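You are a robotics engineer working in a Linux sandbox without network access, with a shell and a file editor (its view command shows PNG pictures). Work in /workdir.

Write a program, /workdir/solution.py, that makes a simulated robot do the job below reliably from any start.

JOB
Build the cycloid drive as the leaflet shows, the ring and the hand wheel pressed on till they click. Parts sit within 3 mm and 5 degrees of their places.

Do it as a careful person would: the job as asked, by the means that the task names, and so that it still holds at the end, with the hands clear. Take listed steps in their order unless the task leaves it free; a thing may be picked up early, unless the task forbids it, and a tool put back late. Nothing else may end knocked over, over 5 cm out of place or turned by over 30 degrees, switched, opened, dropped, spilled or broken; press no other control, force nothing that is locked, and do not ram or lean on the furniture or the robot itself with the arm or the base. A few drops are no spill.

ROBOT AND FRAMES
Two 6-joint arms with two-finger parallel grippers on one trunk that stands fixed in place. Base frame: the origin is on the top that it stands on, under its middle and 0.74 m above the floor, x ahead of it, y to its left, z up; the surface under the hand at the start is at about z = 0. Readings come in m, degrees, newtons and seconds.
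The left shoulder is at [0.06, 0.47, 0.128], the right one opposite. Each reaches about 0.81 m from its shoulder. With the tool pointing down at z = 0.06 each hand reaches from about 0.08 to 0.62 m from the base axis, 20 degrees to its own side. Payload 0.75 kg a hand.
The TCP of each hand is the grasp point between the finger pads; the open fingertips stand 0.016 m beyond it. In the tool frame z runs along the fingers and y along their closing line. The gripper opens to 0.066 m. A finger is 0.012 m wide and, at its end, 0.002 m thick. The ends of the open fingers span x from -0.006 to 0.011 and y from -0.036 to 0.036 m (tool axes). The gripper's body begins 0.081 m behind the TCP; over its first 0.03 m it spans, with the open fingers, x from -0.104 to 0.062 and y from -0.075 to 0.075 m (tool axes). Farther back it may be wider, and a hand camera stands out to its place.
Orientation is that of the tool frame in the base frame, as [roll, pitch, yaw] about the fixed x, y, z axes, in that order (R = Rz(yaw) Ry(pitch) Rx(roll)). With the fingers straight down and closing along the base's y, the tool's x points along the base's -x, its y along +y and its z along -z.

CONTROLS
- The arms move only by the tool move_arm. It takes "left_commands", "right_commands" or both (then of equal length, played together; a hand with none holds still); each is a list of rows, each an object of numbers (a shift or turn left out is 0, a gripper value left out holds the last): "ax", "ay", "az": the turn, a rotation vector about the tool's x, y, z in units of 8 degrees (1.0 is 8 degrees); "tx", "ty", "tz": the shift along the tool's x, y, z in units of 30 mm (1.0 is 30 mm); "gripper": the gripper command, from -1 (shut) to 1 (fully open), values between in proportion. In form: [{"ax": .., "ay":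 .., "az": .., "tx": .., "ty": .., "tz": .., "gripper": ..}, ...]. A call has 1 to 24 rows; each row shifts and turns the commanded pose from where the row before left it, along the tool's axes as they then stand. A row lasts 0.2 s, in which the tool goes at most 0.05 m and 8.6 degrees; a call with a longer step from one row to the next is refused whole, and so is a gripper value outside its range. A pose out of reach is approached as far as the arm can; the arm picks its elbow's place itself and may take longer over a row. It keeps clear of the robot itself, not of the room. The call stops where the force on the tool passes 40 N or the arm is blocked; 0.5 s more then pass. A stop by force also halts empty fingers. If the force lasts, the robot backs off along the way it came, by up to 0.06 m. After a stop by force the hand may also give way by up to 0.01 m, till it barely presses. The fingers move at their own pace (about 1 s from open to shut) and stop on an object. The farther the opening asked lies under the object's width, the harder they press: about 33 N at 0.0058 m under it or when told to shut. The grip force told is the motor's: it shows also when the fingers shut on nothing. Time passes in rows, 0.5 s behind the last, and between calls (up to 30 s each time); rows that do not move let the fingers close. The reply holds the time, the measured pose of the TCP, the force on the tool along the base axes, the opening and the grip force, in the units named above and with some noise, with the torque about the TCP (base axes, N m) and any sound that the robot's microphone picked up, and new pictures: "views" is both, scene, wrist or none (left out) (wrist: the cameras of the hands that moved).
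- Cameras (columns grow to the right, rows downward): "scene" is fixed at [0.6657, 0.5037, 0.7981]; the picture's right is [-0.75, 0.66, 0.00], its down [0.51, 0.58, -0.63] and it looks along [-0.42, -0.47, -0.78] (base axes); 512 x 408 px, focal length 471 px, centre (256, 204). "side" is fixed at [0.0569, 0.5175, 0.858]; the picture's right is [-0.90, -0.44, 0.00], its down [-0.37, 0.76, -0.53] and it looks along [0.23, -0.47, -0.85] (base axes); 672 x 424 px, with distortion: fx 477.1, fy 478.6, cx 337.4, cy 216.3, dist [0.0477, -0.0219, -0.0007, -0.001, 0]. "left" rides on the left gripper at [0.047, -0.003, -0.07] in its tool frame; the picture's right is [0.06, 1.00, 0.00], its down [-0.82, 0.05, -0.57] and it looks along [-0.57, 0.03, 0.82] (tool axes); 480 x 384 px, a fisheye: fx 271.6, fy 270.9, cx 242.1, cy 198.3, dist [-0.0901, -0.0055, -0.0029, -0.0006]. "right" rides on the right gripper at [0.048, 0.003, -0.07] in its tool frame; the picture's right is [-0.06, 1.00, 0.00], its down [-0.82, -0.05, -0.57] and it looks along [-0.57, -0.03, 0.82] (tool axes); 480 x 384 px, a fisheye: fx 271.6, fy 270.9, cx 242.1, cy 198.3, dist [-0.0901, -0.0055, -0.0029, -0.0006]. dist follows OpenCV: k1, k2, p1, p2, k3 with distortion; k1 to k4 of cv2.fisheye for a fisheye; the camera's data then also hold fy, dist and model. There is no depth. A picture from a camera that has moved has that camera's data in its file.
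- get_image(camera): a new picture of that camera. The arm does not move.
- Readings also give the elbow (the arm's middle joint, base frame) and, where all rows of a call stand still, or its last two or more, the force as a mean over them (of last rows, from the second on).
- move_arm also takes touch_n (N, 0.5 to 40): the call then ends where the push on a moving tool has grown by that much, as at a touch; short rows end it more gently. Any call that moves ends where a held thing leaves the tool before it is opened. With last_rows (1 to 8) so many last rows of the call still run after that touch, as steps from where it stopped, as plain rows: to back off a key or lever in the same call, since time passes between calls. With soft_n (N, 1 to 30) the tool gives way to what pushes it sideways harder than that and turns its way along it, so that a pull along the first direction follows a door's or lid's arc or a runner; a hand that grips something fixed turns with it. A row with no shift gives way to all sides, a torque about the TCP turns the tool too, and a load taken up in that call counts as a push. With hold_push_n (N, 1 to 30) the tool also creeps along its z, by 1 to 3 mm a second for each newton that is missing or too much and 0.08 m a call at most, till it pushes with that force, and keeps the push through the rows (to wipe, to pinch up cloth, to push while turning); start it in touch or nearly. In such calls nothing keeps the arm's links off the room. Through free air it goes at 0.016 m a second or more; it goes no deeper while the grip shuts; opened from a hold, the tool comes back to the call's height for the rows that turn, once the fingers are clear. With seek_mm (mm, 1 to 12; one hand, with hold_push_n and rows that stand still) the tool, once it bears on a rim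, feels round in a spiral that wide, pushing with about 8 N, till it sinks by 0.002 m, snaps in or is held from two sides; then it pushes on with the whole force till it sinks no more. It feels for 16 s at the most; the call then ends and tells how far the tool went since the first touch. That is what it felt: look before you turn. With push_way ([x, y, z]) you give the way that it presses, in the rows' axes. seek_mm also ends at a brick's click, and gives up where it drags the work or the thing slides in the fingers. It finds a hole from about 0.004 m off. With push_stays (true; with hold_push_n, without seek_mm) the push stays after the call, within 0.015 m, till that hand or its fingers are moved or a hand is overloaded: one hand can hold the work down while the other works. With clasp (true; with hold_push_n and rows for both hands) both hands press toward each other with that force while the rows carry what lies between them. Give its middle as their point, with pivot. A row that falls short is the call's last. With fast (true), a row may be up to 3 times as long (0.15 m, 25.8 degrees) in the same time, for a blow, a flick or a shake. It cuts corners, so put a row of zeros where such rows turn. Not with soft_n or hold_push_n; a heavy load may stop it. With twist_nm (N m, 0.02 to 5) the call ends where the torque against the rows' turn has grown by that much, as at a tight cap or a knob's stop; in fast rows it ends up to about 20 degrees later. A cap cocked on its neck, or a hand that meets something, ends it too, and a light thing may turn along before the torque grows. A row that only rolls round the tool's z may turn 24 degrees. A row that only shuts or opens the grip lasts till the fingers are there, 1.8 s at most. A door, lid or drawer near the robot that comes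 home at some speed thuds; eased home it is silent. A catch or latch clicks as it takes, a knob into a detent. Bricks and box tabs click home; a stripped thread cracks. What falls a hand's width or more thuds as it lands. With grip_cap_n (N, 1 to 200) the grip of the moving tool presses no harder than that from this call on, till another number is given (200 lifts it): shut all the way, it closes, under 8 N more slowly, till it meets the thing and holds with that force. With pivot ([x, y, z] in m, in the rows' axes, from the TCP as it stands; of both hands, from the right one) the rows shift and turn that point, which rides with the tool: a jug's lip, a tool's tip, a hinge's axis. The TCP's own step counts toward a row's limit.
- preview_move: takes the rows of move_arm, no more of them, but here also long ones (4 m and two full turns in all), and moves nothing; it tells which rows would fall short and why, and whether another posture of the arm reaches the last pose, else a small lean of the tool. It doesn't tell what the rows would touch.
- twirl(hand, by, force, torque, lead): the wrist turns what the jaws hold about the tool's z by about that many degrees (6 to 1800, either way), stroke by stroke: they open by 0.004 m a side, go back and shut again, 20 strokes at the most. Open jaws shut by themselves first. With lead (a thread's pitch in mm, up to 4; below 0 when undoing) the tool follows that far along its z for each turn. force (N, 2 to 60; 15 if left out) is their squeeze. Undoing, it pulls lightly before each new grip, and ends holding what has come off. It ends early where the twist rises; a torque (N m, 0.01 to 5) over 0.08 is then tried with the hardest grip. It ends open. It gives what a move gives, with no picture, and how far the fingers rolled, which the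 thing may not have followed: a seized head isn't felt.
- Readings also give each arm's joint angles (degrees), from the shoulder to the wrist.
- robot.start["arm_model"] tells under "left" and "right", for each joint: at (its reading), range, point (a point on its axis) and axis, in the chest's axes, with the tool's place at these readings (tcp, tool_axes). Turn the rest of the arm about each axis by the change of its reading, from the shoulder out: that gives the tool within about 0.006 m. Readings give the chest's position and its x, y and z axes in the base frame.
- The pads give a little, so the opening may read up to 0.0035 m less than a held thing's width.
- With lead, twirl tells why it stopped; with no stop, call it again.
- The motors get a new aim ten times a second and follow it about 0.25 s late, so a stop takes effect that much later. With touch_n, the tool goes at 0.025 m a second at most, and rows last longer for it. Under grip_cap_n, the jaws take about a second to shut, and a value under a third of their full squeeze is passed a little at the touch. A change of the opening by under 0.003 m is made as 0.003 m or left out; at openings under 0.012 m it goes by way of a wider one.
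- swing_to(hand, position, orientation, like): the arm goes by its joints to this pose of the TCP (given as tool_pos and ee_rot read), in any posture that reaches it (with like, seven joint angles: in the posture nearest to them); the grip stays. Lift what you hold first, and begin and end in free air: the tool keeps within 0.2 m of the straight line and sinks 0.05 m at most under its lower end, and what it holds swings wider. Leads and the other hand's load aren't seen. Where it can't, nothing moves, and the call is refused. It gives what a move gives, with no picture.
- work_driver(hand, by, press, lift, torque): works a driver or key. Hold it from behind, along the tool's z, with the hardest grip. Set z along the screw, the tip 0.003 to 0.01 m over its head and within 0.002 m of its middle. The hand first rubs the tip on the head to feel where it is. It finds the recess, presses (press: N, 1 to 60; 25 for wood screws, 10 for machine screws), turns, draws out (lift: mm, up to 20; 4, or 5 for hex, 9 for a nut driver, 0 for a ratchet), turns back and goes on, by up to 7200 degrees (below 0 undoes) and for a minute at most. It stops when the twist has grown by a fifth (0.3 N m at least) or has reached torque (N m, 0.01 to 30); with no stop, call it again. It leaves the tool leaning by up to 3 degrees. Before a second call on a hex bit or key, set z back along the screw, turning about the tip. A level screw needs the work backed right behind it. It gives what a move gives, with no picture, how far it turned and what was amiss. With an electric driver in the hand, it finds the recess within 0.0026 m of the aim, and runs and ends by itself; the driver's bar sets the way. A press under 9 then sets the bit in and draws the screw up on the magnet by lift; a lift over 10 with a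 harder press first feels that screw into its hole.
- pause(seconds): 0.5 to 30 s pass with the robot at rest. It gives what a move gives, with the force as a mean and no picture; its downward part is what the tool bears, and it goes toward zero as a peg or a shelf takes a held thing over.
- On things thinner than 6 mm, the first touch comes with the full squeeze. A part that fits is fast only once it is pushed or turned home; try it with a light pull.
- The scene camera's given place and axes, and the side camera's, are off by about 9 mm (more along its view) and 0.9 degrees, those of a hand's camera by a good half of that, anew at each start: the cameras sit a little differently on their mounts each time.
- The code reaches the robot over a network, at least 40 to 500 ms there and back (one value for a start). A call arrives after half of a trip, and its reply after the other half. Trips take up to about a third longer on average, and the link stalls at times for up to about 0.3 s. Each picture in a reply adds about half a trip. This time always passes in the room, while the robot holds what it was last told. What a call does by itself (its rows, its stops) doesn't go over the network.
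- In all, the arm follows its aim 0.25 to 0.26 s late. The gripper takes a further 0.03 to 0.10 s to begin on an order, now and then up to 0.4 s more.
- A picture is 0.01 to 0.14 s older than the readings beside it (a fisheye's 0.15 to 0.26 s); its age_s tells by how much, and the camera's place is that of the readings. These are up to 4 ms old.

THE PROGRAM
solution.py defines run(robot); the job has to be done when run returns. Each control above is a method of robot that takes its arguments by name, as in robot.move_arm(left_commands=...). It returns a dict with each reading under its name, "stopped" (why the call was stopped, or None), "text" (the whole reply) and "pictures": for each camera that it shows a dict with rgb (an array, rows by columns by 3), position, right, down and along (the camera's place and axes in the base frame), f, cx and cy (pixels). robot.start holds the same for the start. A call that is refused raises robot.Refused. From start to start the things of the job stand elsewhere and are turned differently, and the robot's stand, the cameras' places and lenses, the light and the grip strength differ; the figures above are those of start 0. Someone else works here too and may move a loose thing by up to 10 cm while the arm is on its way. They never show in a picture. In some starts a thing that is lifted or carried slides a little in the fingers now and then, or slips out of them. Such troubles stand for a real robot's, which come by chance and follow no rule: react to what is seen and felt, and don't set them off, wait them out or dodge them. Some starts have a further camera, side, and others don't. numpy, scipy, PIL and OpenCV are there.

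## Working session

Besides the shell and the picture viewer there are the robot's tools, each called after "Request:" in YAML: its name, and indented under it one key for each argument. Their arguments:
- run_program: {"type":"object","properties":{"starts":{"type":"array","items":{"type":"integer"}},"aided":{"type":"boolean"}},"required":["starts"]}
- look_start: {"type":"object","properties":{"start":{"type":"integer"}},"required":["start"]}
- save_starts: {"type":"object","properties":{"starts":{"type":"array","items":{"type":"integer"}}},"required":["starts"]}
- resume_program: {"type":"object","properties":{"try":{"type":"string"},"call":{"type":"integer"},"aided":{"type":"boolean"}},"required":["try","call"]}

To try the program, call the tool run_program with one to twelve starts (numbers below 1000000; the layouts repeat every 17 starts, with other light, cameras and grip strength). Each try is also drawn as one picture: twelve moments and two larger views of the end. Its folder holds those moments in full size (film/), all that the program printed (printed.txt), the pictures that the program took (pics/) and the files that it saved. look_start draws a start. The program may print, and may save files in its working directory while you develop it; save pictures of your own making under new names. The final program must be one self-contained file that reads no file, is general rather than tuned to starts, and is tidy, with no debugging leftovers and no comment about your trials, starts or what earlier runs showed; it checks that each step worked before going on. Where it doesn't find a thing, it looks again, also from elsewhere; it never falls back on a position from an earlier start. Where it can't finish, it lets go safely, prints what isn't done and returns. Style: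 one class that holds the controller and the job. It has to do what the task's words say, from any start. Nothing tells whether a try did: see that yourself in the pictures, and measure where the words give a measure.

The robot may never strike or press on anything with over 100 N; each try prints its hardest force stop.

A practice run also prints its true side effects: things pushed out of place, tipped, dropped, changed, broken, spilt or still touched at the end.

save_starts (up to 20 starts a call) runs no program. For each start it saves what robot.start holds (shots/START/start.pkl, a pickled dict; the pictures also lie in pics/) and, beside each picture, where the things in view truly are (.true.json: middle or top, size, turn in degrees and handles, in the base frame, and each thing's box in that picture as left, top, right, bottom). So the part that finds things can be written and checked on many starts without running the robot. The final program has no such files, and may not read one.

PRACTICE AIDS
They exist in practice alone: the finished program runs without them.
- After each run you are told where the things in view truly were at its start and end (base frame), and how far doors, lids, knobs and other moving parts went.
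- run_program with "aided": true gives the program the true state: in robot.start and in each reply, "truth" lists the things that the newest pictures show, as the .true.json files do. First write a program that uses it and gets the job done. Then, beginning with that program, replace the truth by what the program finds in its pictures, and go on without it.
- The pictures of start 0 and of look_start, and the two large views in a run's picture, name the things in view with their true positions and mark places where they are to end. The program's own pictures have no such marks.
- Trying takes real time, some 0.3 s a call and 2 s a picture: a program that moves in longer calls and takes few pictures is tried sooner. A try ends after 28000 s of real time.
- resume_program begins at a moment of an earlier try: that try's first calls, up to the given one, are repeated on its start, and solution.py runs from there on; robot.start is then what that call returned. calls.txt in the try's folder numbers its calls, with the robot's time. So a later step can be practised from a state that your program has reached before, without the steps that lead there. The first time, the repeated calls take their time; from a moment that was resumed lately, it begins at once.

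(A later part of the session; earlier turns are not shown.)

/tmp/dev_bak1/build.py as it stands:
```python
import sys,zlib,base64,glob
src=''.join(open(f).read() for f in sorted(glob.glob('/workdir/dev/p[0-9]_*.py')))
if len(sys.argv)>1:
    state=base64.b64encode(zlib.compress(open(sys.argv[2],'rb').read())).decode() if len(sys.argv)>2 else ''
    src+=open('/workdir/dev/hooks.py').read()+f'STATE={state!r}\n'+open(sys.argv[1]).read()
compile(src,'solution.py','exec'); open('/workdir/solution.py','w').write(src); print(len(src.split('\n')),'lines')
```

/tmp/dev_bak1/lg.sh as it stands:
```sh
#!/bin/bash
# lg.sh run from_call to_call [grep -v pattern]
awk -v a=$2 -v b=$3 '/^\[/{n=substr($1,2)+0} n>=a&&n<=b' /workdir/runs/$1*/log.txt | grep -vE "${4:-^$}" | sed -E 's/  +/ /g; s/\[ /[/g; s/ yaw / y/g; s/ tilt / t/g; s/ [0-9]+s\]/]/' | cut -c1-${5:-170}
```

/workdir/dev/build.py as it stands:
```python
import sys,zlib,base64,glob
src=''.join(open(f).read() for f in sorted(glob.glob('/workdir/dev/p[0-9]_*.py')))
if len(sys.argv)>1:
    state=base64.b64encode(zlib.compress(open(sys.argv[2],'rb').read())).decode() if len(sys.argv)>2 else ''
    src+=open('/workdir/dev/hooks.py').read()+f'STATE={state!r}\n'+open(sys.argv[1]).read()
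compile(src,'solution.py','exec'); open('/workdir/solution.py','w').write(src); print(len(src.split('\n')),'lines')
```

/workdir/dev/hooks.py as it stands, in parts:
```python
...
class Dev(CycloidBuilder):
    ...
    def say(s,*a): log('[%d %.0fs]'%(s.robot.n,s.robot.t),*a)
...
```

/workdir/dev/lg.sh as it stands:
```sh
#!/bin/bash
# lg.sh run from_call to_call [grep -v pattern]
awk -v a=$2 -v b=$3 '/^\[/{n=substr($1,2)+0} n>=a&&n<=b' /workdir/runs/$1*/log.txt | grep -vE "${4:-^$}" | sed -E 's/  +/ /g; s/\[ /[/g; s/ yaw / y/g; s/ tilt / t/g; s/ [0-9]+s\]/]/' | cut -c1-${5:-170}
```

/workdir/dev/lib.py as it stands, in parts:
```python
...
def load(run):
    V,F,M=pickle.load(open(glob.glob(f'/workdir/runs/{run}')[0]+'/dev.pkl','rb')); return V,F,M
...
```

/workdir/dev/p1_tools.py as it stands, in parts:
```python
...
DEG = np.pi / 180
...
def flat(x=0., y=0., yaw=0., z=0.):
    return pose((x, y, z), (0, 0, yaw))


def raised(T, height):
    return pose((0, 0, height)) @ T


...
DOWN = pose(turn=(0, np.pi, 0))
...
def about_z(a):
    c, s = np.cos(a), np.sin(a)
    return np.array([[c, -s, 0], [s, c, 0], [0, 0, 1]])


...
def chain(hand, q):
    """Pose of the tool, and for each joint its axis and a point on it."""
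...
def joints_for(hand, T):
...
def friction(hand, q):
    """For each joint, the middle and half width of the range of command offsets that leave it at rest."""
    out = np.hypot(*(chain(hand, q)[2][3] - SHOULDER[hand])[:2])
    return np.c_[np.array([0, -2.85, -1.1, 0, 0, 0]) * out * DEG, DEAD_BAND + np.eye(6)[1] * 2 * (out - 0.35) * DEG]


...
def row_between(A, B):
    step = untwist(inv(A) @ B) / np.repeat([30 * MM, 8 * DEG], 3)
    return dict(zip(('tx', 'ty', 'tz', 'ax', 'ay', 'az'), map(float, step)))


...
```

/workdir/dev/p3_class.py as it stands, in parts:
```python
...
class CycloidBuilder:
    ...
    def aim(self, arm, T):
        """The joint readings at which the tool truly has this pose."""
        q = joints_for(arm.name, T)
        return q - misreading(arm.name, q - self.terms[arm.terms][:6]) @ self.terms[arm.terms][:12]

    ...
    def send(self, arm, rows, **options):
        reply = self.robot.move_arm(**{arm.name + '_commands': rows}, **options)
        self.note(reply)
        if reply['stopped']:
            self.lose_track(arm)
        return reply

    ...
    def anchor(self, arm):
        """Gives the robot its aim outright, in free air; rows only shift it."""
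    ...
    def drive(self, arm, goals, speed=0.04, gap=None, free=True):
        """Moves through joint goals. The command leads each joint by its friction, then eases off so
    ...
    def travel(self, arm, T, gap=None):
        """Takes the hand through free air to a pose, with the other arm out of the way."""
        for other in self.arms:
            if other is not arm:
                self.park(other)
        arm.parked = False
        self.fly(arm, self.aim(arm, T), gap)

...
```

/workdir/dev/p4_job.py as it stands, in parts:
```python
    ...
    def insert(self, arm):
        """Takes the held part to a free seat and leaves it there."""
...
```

```bash
cd /workdir; dev/lg.sh 014 0 999 "acc base|joints allow" 220 | awk '/NOISE/{f=1} !f||!/settle/' | head -40
```

```text
[6] settle True 2 [-0.14 -0.29 0.57] [0.02 -0.21 -0.13]
[11] settle False 5 [0.26 -0.94 1.05] [-0.09 -0.3 -0.08]
[12] press 0 [0.0, -0.3, -0.8] [0.14, -0.41, -0.6] 0.0642 0.1 [-0.3 -0.5 29.9]
[15] press 6 [0.2, 1.5, 0.1] [-0.92, 2.15, -0.23] 0.0645 0.1 [-0.1 -0. 30. ]
[17] press 11 [3.6, -5.0, 4.8] [3.0, -4.19, 6.44] 0.0645 0.0 [-0.1 0.1 29.8]
[19] press 16 [5.3, -8.4, 12.6] [5.02, -8.68, 12.4] 0.0642 0.0 [-0.5 -0. 29.4]
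 TEXT 20 heard: snap
[21] press 21 [5.9, -8.5, 17.8] [5.29, -8.97, 17.87] 0.0639 0.0 [-0.3 0.1 27.8]
[22] clicked True
[27] fit#2 insp ring v3 0.84/395 d [0. 0.08 0.6 0. 0.39 0.12] [278.8 -19.4 29.3] y102.6 t0.5 TRUE [278. -19. 28.] y-1.0 t0
[27] INSPECT ring [0. 0.1 0.6] y0.1 t0.4
[30] settle False 2 [-0.19 0.7 -1.28] [0.44 -0.05 0.25]
[33] settle False 2 [0.47 -0.69 0.92] [-0.02 -0.28 -0.14]
[35] settle True 1 [0.05 0.12 0.62] [0.11 -0.2 0.16]
[38] settle False 2 [-0.57 0.58 -0.17] [-0. -0.18 -0.13]
[40] settle True 1 [-0.22 -0.43 0.42] [-0.11 -0.27 0.07]
[42] settle True 1 [-0.05 -0.08 -0.28] [0.1 -0.2 0.06]
[44] settle True 1 [0.06 -0.41 -0.77] [0.01 -0.18 0.06]
[46] settle True 1 [-0.15 -0.08 0.32] [0.1 -0.2 0.06]
[47] NOISE 0.005 [-0.05 0.34 -1.67] [0.39 0.8 1.82]
[68] NOISE 0.0007 [-0.21 0.81 -1.88] [0.24 0.61 1.74]
[89] NOISE 0.005 [-0.33 0.58 -1.93] [0.32 0.49 1.02]
[113] NOISE 0.0007 [-0.13 0.06 -1.11] [0.42 0.38 1.45]
[121] NOISE tiny 1 0.0001 [0.01 0.03 0.08 0.04 0.07 0.02]
[129] NOISE tiny 22 0.0001 [0.02 0.06 0.09 0.05 0.08 0.03]
[137] NOISE tiny 1 0.01 [0.01 0.05 0.09 0.01 0.08 0.03]
[145] NOISE tiny 22 0.01 [0.01 0.03 0.08 0.02 0.06 0.01]
[153] NOISE tiny 22 0.0 [0. 0.01 0.01 0. 0.01 0.01]
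```

```bash
cd /workdir; python - <<'EOF'
import sys; sys.path.insert(0,'dev')
from lib import *
np.set_printoptions(precision=2,suppress=True,linewidth=200,formatter={'float':lambda x:'%5.2f'%x})
V,F,M=load('014_start1')
for n,h,q0,g,q1,lead,free,f,t in M:
    if 28<=n<=70:
        print(n,'F' if free else 'D','ask',((g-q0)/DEG)[[0,1,2,4]],'err',((q1-g)/DEG)[[0,1,2,4]],'xyz',(chain(h,q1)[0]-chain(h,g)[0])[:3,3]*1e3,'lead',(lead[[1,2,4]]/DEG).ravel())
EOF
```

```text
28 F ask [-0.09 -0.25 -1.14  1.91] err [-0.07 -0.10 -0.17  0.06] xyz [-0.91 -0.92  1.85] lead [-1.61  1.34 -0.40  0.42  0.07  0.20]
29 F ask [ 0.00  0.10  0.00  0.12] err [-0.01 -0.15  0.13  0.10] xyz [-0.07  0.82  0.76] lead [-1.59  1.32 -0.37  0.39  0.07  0.19]
30 F ask [ 0.00  0.15  0.00 -0.24] err [ 0.00  0.21 -0.10  0.26] xyz [-0.16  0.62 -1.46] lead [-1.56  1.36 -0.37  0.39  0.06  0.19]
31 D ask [ 0.00 -0.03  1.35 -1.70] err [-0.01 -0.04 -0.28  0.33] xyz [-0.02 -0.02  1.83] lead [-1.59  1.32 -0.37  0.39  0.04  0.20]
32 F ask [ 0.00 -0.14 -0.93  1.07] err [ 0.00  0.08 -0.60  0.41] xyz [ 0.45 -0.78  2.43] lead [-1.59  1.32 -0.37  0.39  0.04  0.20]
33 F ask [ 0.00 -0.08  0.60 -0.41] err [ 0.01  0.07 -0.30  0.10] xyz [ 0.45 -0.68  0.93] lead [-1.61  1.34 -0.34  0.29  0.02  0.18]
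34 D ask [ 0.00  0.11  1.52 -1.49] err [-0.01  0.32 -0.39  0.08] xyz [ 0.38 -1.02 -0.98] lead [-1.62  1.35 -0.34  0.32  0.02  0.19]
35 F ask [ 0.00 -0.50 -0.83  1.31] err [ 0.02 -0.02 -0.08  0.12] xyz [ 0.06  0.13  0.63] lead [-1.62  1.35 -0.34  0.32  0.02  0.19]
36 D ask [ 0.00  0.20  1.30 -1.51] err [ 0.02  0.09  0.08 -0.11] xyz [-0.02 -0.02 -1.27] lead [-1.61  1.34 -0.34  0.31  0.01  0.18]
37 F ask [ 0.00 -0.27 -1.29  1.50] err [-0.02 -0.28  0.17 -0.10] xyz [-0.07  0.21  1.74] lead [-1.61  1.34 -0.34  0.31  0.01  0.18]
38 F ask [ 0.00  0.28  0.00 -0.09] err [-0.02 -0.27  0.34 -0.13] xyz [-0.55  0.61  0.74] lead [-1.59  1.32 -0.36  0.33  0.02  0.19]
39 D ask [ 0.00  0.45  0.70 -1.07] err [ 0.03 -0.02  0.39 -0.41] xyz [ 0.39  0.29 -1.78] lead [-1.53  1.37 -0.36  0.33  0.02  0.18]
40 F ask [ 0.00 -0.15 -1.60  1.81] err [-0.05 -0.13  0.16 -0.23] xyz [-0.26 -0.39  0.44] lead [-1.53  1.37 -0.36  0.33  0.02  0.18]
41 D ask [ 0.00  0.31  1.06 -1.16] err [ 0.03 -0.05  0.82 -0.46] xyz [-0.40  1.70 -3.89] lead [-1.52  1.36 -0.37  0.34  0.03  0.19]
42 F ask [ 0.00 -0.13 -2.04  1.86] err [-0.01  0.03 -0.00 -0.01] xyz [-0.05 -0.08 -0.27] lead [-1.52  1.36 -0.37  0.34  0.03  0.19]
43 D ask [ 0.00  0.15  1.22 -1.38] err [ 0.03  0.48  0.01 -0.12] xyz [ 0.19 -0.01 -4.58] lead [-1.52  1.36 -0.37  0.34  0.03  0.19]
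44 F ask [ 0.00 -0.66 -1.23  1.52] err [-0.01  0.05  0.06 -0.18] xyz [ 0.04 -0.38 -0.77] lead [-1.52  1.36 -0.37  0.34  0.03  0.19]
45 D ask [ 0.00  0.13  1.15 -1.21] err [-0.01  0.17 -0.08  0.14] xyz [-0.02  0.28 -1.17] lead [-1.53  1.36 -0.38  0.35  0.04  0.20]
46 F ask [ 0.00 -0.35 -1.13  1.25] err [-0.02  0.01 -0.08  0.08] xyz [-0.15 -0.08  0.33] lead [-1.53  1.36 -0.38  0.35  0.04  0.20]
47 D ask [ 0.00  0.17  1.29 -1.48] err [-0.05 -0.18  0.59 -0.22] xyz [-0.80  1.29 -1.38] lead [-1.53  1.36 -0.37  0.34  0.04  0.19]
48 F ask [ 0.00  0.01 -1.81  1.62] err [-0.03  0.02  0.64 -0.40] xyz [-0.70  0.95 -3.59] lead [-1.53  1.36 -0.37  0.34  0.04  0.19]
49 F ask [ 0.00 -0.02 -0.64  0.40] err [-0.01  0.05 -0.19  0.04] xyz [-0.08 -0.64  0.50] lead [-1.53  1.36 -0.41  0.38  0.05  0.20]
50 D ask [ 0.00  0.13  1.40 -1.44] err [ 0.02  0.03  0.42 -0.01] xyz [-0.45  1.63 -2.51] lead [-1.53  1.36 -0.39  0.36  0.05  0.20]
51 F ask [ 0.00 -0.21 -1.64  1.41] err [-0.04  0.01 -0.33  0.23] xyz [-0.29 -0.64  1.60] lead [-1.53  1.36 -0.39  0.36  0.05  0.20]
52 F ask [ 0.00 -0.01  0.33 -0.23] err [ 0.01 -0.00 -0.24  0.19] xyz [ 0.24 -0.22  1.29] lead [-1.53  1.37 -0.38  0.35  0.04  0.20]
53 D ask [ 0.00  0.18  1.46 -1.58] err [-0.05  0.19 -0.26  0.18] xyz [ 0.16 -0.26 -0.41] lead [-1.53  1.37 -0.35  0.38  0.03  0.21]
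54 F ask [ 0.25 -0.37 -0.96  1.21] err [-0.24 -0.07  0.35 -0.48] xyz [-1.21 -0.92 -1.15] lead [-1.53  1.37 -0.35  0.38  0.03  0.21]
55 F ask [ 0.00  0.07 -0.35  0.48] err [-0.12 -0.01  0.22 -0.29] xyz [-0.35 -0.31 -1.01] lead [-1.52  1.36 -0.37  0.39  0.04  0.22]
56 D ask [ 0.35  0.19  0.99 -1.11] err [-0.07  0.27  0.16  0.17] xyz [-0.38  1.35 -3.35] lead [-1.52  1.36 -0.38  0.41  0.05  0.23]
57 F ask [ 0.00 -0.45 -1.37  1.22] err [ 0.03 -0.21  0.29 -0.24] xyz [-0.06  0.22  0.43] lead [-1.52  1.36 -0.38  0.41  0.05  0.23]
58 D ask [ 0.00  0.39  0.92 -1.15] err [-0.04  0.00  0.32 -0.09] xyz [-0.25  0.97 -1.67] lead [-1.49  1.33 -0.39  0.42  0.06  0.24]
59 F ask [ 0.00 -0.18 -1.53  1.48] err [-0.00  0.04 -0.17  0.08] xyz [ 0.44 -0.18  0.53] lead [-1.49  1.33 -0.39  0.42  0.06  0.24]
60 D ask [ 0.00  0.14  1.38 -1.48] err [ 0.01  0.37  0.36 -0.28] xyz [-0.02  0.78 -5.38] lead [-1.50  1.34 -0.39  0.41  0.06  0.24]
61 F ask [ 0.00 -0.55 -1.58  1.68] err [-0.01 -0.25  0.87 -0.77] xyz [-0.56  0.42 -2.17] lead [-1.50  1.34 -0.39  0.41  0.06  0.24]
62 F ask [ 0.00  0.25 -0.87  0.77] err [-0.02  0.31 -0.10  0.02] xyz [ 0.05 -0.18 -2.37] lead [-1.47  1.31 -0.42  0.45  0.08  0.26]
63 D ask [ 0.00 -0.13  1.32 -1.42] err [ 0.02  0.03  0.14 -0.16] xyz [ 0.09  0.09 -0.98] lead [-1.53  1.25 -0.42  0.44  0.08  0.25]
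64 F ask [ 0.00 -0.20 -1.36  1.55] err [-0.01  0.23 -0.25  0.11] xyz [ 0.34 -0.38 -0.87] lead [-1.53  1.25 -0.42  0.44  0.08  0.25]
65 D ask [ 0.00 -0.05  1.46 -1.50] err [-0.02 -0.15  0.16  0.08] xyz [-0.32  0.79  0.52] lead [-1.56  1.28 -0.41  0.43  0.07  0.25]
66 F ask [ 0.00 -0.03 -1.38  1.31] err [ 0.01  0.09  0.19 -0.26] xyz [-0.04 -0.17 -1.78] lead [-1.56  1.28 -0.41  0.43  0.07  0.25]
67 F ask [ 0.00 -0.09 -0.19  0.26] err [-0.01  0.05 -0.10 -0.00] xyz [ 0.26 -0.27  0.03] lead [-1.56  1.28 -0.41  0.44  0.08  0.26]
68 D ask [ 0.00  0.13  1.31 -1.39] err [-0.06  0.08  0.06  0.12] xyz [-0.40  0.59 -1.08] lead [-1.57  1.29 -0.41  0.44  0.08  0.26]
69 F ask [ 0.00 -0.26 -1.27  1.27] err [-0.02  0.23 -0.10  0.00] xyz [-0.10 -0.34 -1.59] lead [-1.57  1.29 -0.41  0.44  0.08  0.26]
70 F ask [ 0.00 -0.23  0.00  0.11] err [-0.02 -0.00 -0.01  0.08] xyz [-0.18  0.17  0.09] lead [-1.59  1.31 -0.41  0.43  0.08  0.26]
```

```bash
cd /workdir; cat > dev/steps.py <<'EOF'
import sys; sys.path.insert(0,'dev')
from lib import *
from scipy.optimize import least_squares
R=[];S=[];D=[];Pv=[]
for run in ('011_start1','011_start6'):
  o=pickle.load(open(f'runs/{run}/steps.pkl','rb')); h='right'
  c=np.array([e[h][0] for e in o]); q=np.array([e[h][1] for e in o])/DEG; ja=np.array([e[h][2] for e in o])[:,[0,1,3,4,5,6]]
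  P=np.array([chain(h,x)[0][:3,3] for x in c])*1e3; c=c/DEG; q=(q+2*ja)/3
  step=np.linalg.norm(np.diff(P,axis=0),axis=1); res=[]
  for j,b in zip(range(6),(0.2,1.25,0.4,0.13,0.2,0.2)):
    bias=np.mean((c-q)[:,j]) if j!=1 else (-1.37 if run[-1]=='1' else -1.49)
    res.append(q[1:,j]-np.clip(q[:-1,j],c[1:,j]-bias-b,c[1:,j]-bias+b))
  R.append(np.array(res).T); S.append(step)
R=np.vstack(R); S=np.concatenate(S)
for lo,hi in ((0,1e-6),(1e-6,1),(1,2),(2,4),(4,8),(8,16),(16,99)):
    m=(S>=lo)&(S<hi); print(lo,hi,m.sum(),np.sqrt((R[m]**2).mean(0)))
print('autocorr',[np.corrcoef(R[1:,j],R[:-1,j])[0,1].round(2) for j in range(6)])
EOF
python dev/steps.py
```

```text
0 1e-06 52 [0.023 0.053 0.107 0.034 0.067 0.043]
1e-06 1 30 [0.024 0.065 0.169 0.06  0.127 0.07 ]
1 2 68 [0.054 0.075 0.145 0.086 0.169 0.082]
2 4 134 [0.057 0.107 0.176 0.079 0.137 0.104]
4 8 118 [0.062 0.125 0.201 0.096 0.171 0.099]
8 16 76 [0.079 0.138 0.248 0.076 0.162 0.092]
16 99 40 [0.073 0.255 0.26  0.094 0.202 0.084]
autocorr [np.float64(0.2), np.float64(0.25), np.float64(0.26), np.float64(-0.12), np.float64(0.08), np.float64(-0.04)]
```

```bash
cd /workdir; cat > dev/e6.py <<'EOF'
def experiment(d):
    arm=d.arms[1]; 
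    for a in d.arms: d.anchor(a)
    T=flat(0.27,-0.01,0.5,0.13)@DOWN; d.travel(arm,T)
    def go(qs):
        rows=[]
        for q in qs: E=chain(arm.name,q)[0]; rows.append(row_between(arm.command,E)); arm.command=E
        d.send(arm,rows)
    for i in range(10): d.drive(arm,[d.aim(arm,raised(T,0.008*(-1)**i))],speed=0.004)
    out={}
    for rep in range(14):
      for v in ('now','noease','pre','pre1row','ramp'):
        d.drive(arm,[d.aim(arm,raised(T,0.006))],speed=0.01); d.drive(arm,[d.aim(arm,T)],speed=0.01)
        q0=arm.q; G=raised(chain(arm.name,q0)[0],-0.008); g=joints_for(arm.name,G); g[[0,3,5]]=q0[[0,3,5]]
        b,w=(friction(arm.name,g)+arm.lead).T; way=np.sign(g-q0)*(abs(g-q0)>0.04*DEG)
        line=[q0+(g-q0)*s+b+way*w for s in np.linspace(0,1,7)[1:]]
        if v=='now': go(line+[line[-1]]*2+[g+b])
        if v=='noease': go(line+[line[-1]]*2)
        if v=='pre': go([q0+b+0.7*way*w]); go(line+[line[-1]]*2)
        if v=='pre1row': go([q0+b+0.7*way*w]); go([line[-1]]*3)
        if v=='ramp': go([q0+b+s*way*w for s in np.linspace(0,1,9)[1:]]+line+[line[-1]]*2)
        e=(chain(arm.name,arm.q)[0]-chain(arm.name,g)[0])[:3,3]*1e3; r=about_z(q0[0]).T@e
        out.setdefault(v,[]).append(np.r_[r,(arm.q-g)[[1,2,4]]/DEG])
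    for v,E in out.items(): d.say('NOISE',v,np.mean(E,0),np.std(E,0))
EOF
python dev/build.py dev/e6.py
```

```text
1527 lines
```

Request:
run_program:
  starts: [1]
  aided: true

```text
start 1: the program ran to its end; ended at 471 s after 252 calls; force stops 0; side effects: none; picture: runs/015_start1/film.png
truly, at the start (base frame, m): drive base middle [0.278, -0.018, 0.018], turned 51.0 degrees; roller middle [0.109, -0.188, 0.009], turned 3.0 degrees; roller middle [0.347, 0.108, 0.009], turned -60.0 degrees; roller middle [0.081, -0.118, 0.009], turned -47.0 degrees; roller middle [0.257, 0.309, 0.009], turned -53.0 degrees; roller middle [0.122, 0.142, 0.009], turned -126.0 degrees; roller middle [0.04, 0.304, 0.009], turned 176.0 degrees; roller middle [-0.025, 0.327, 0.009], turned -63.0 degrees; eccentric cam middle [0.355, -0.241, 0.021], turned 163.0 degrees; cam bearing middle [0.115, 0.064, 0.005], turned -158.0 degrees; lobed disc middle [0.224, -0.196, 0.014], turned -108.0 degrees; output flange middle [-0.051, -0.3, 0.014], turned 45.0 degrees; pin ring middle [0.233, 0.194, 0.012], turned -86.0 degrees; hand wheel middle [0.147, -0.014, 0.009], turned 117.0 degrees; leaflet middle [0.488, -0.081, 0.133], turned -90.0 degrees; disc rest middle [0.224, -0.196, 0.005], turned -108.0 degrees
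truly, at the end (base frame, m): drive base middle [0.278, -0.018, 0.018], turned 51.0 degrees; roller middle [0.109, -0.188, 0.009], turned 3.0 degrees; roller middle [0.347, 0.108, 0.009], turned -60.0 degrees; roller middle [0.081, -0.118, 0.009], turned -47.0 degrees; roller middle [0.257, 0.309, 0.009], turned -53.0 degrees; roller middle [0.122, 0.142, 0.009], turned -126.0 degrees; roller middle [0.04, 0.304, 0.009], turned 176.0 degrees; roller middle [-0.025, 0.327, 0.009], turned -63.0 degrees; eccentric cam middle [0.355, -0.241, 0.021], turned 163.0 degrees; cam bearing middle [0.115, 0.064, 0.005], turned -158.0 degrees; lobed disc middle [0.224, -0.196, 0.014], turned -108.0 degrees; output flange middle [-0.051, -0.3, 0.014], turned 45.0 degrees; pin ring middle [0.233, 0.194, 0.012], turned -86.0 degrees; hand wheel middle [0.147, -0.014, 0.009], turned 117.0 degrees; leaflet middle [0.488, -0.081, 0.133], turned -90.0 degrees; ring rest middle [0.233, 0.194, 0.005], turned -86.0 degrees
calls 252 t 471.1 real 366 cpu 2
```

```bash
cd /workdir; cat runs/015*/log.txt | cut -c1-200
```

```text
[252 471s] NOISE now [ 1.54  0.02  4.52  0.39 -1.52  1.21] [1.48 0.22 4.14 0.34 1.22 0.89]
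[252 471s] NOISE noease [ 1.21  0.04  4.37  0.35 -1.43  1.21] [1.51 0.19 3.88 0.35 1.2  0.85]
[252 471s] NOISE pre [ 1.83 -0.04  4.84  0.45 -1.69  1.31] [1.46 0.32 3.51 0.32 1.11 0.76]
[252 471s] NOISE pre1row [ 1.32  0.    4.95  0.33 -1.5   1.24] [1.59 0.22 3.67 0.4  1.25 0.89]
[252 471s] NOISE ramp [ 1.68  0.09  5.46  0.45 -1.82  1.49] [1.61 0.24 3.91 0.4  1.29 0.92]
```

```bash
cd /workdir; python - <<'EOF'
import sys; sys.path.insert(0,'dev')
from lib import *
np.set_printoptions(precision=1,suppress=True,linewidth=200,formatter={'float':lambda x:'%5.1f'%x})
V,F,M=load('015_start1')
E=np.array([(chain(h,q1)[0]-chain(h,g)[0])[:3,3]*1e3 for n,h,q0,g,q1,lead,free,f,t in M])
for k in range(3):
    print('xyz'[k],' '.join('%.1f'%x for x in E[2:,k]))
print(M[-1][5].T/DEG)
EOF
```

```text
x 0.7 -0.1 0.5 -0.8 -0.1 -0.4 -0.0 0.7 -0.7 0.4 -0.1 0.5 -0.5 -0.8 -0.4 -0.3 0.4 0.5 -0.5 0.6 -0.7 -0.9 -0.7 -0.9 0.3 -0.1 0.1 0.7 -0.0 0.1 1.3 -0.0 -0.0 -0.7 0.1 -0.0 0.3 0.5 -0.3 -0.6 0.5 0.2 -0.6 0.9 -0.4 -0.0 -0.6 -0.0 -0.3 1.0 -1.2 0.6 0.6 0.5 0.3 0.4 1.0 0.4 0.1 0.5 -0.1 0.6 -0.0 0.1 -0.8 0.7 -0.8 -0.2 0.2 -0.4 0.0 0.8 0.3 0.9 0.3 -0.2 -0.4 -0.1 1.1 0.5 0.1 -0.0 -0.3 -0.4 0.3 0.2 -0.7 -0.6 0.8 -0.7 -0.8 -0.0 0.2 -0.1 0.1 0.5 0.0 -1.7 -1.0 -0.0 -0.3 -0.2 1.5 0.4 1.4 0.6 1.0 1.1 1.0 1.1 1.5 1.0 0.8 1.0 0.8 0.9 1.5 1.8 2.5 2.5 1.2 0.8 2.4 1.2 2.5 1.6 1.5 2.1 1.2 1.3 3.6 1.6 2.5 2.0 1.7 1.4 1.6 2.2 2.0 2.2 2.2 1.9 1.5 2.0 1.8 1.9 2.6 2.8 2.4 1.4
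y 1.3 0.9 0.2 -0.3 -0.7 -0.5 0.4 0.0 -0.0 0.3 -0.2 0.5 0.5 0.1 -0.6 0.7 -0.4 -0.2 0.1 -0.6 -0.2 -1.1 -2.1 -0.5 0.5 1.2 -0.6 0.1 0.8 0.6 -0.0 -0.0 0.2 -0.0 -0.6 -1.6 0.3 -0.5 -0.1 -0.7 0.2 -0.1 0.2 -0.6 0.5 0.8 0.7 -0.4 0.1 -0.0 -0.0 -1.0 1.5 1.5 0.6 0.8 1.5 0.9 1.9 1.4 0.4 0.4 1.4 0.4 -0.7 -0.4 -0.1 0.7 1.3 1.8 0.3 1.8 0.5 1.4 0.4 0.9 1.5 1.2 2.4 1.2 0.7 1.2 0.4 1.2 1.7 1.5 1.2 0.7 0.8 1.1 1.4 1.6 1.5 1.2 1.0 0.7 -0.0 1.3 0.8 1.2 0.5 2.1 1.4 2.5 2.7 2.1 1.9 2.9 2.3 2.1 2.2 2.6 2.7 2.7 2.3 2.2 2.7 3.8 1.8 3.1 3.6 3.6 3.4 2.9 2.3 4.3 2.6 3.3 3.5 2.4 3.8 3.0 4.2 3.3 3.9 4.0 3.9 4.3 3.8 3.6 4.7 3.5 3.8 4.0 4.8 4.5 4.7 3.9 3.5 3.6
z 1.5 -2.2 2.1 1.3 1.3 1.3 3.2 -0.7 1.7 -1.3 -1.0 -0.4 2.3 1.3 0.9 0.2 -0.4 -1.6 -1.1 -1.4 -0.6 -0.8 0.7 2.4 1.4 -0.7 1.0 1.3 -0.0 0.8 -0.7 1.4 1.1 1.4 1.9 -0.4 1.3 1.7 0.1 -0.3 1.2 0.1 1.7 2.6 3.1 4.2 1.5 0.8 2.1 2.2 1.9 1.5 4.5 5.1 3.1 4.0 4.0 3.5 4.3 4.0 4.0 2.8 3.2 5.6 3.3 4.7 2.4 2.7 2.3 4.2 1.5 5.4 3.7 5.1 4.7 3.8 5.7 7.0 6.8 8.2 4.7 8.5 6.9 6.5 11.3 5.4 5.8 6.2 4.8 8.6 8.0 4.3 7.4 7.0 7.9 6.8 5.1 7.1 8.0 7.1 5.9 10.6 6.1 9.2 9.3 10.4 7.8 11.7 10.4 8.4 9.1 12.0 11.8 9.1 9.4 11.8 10.7 14.1 14.3 12.1 11.8 13.3 11.7 12.1 16.0 12.0 15.1 17.3 13.5 11.4 14.1 14.2 13.5 14.9 16.5 15.4 14.6 16.4 16.6 17.1 17.5 18.1 16.9 18.0 17.6 18.2 18.8 20.5 20.3 9.4
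[[ -0.1  -2.0  -0.3   0.0  -0.1  -0.1]
 [  0.2   1.7   0.6   0.1   0.3   0.2]]
```

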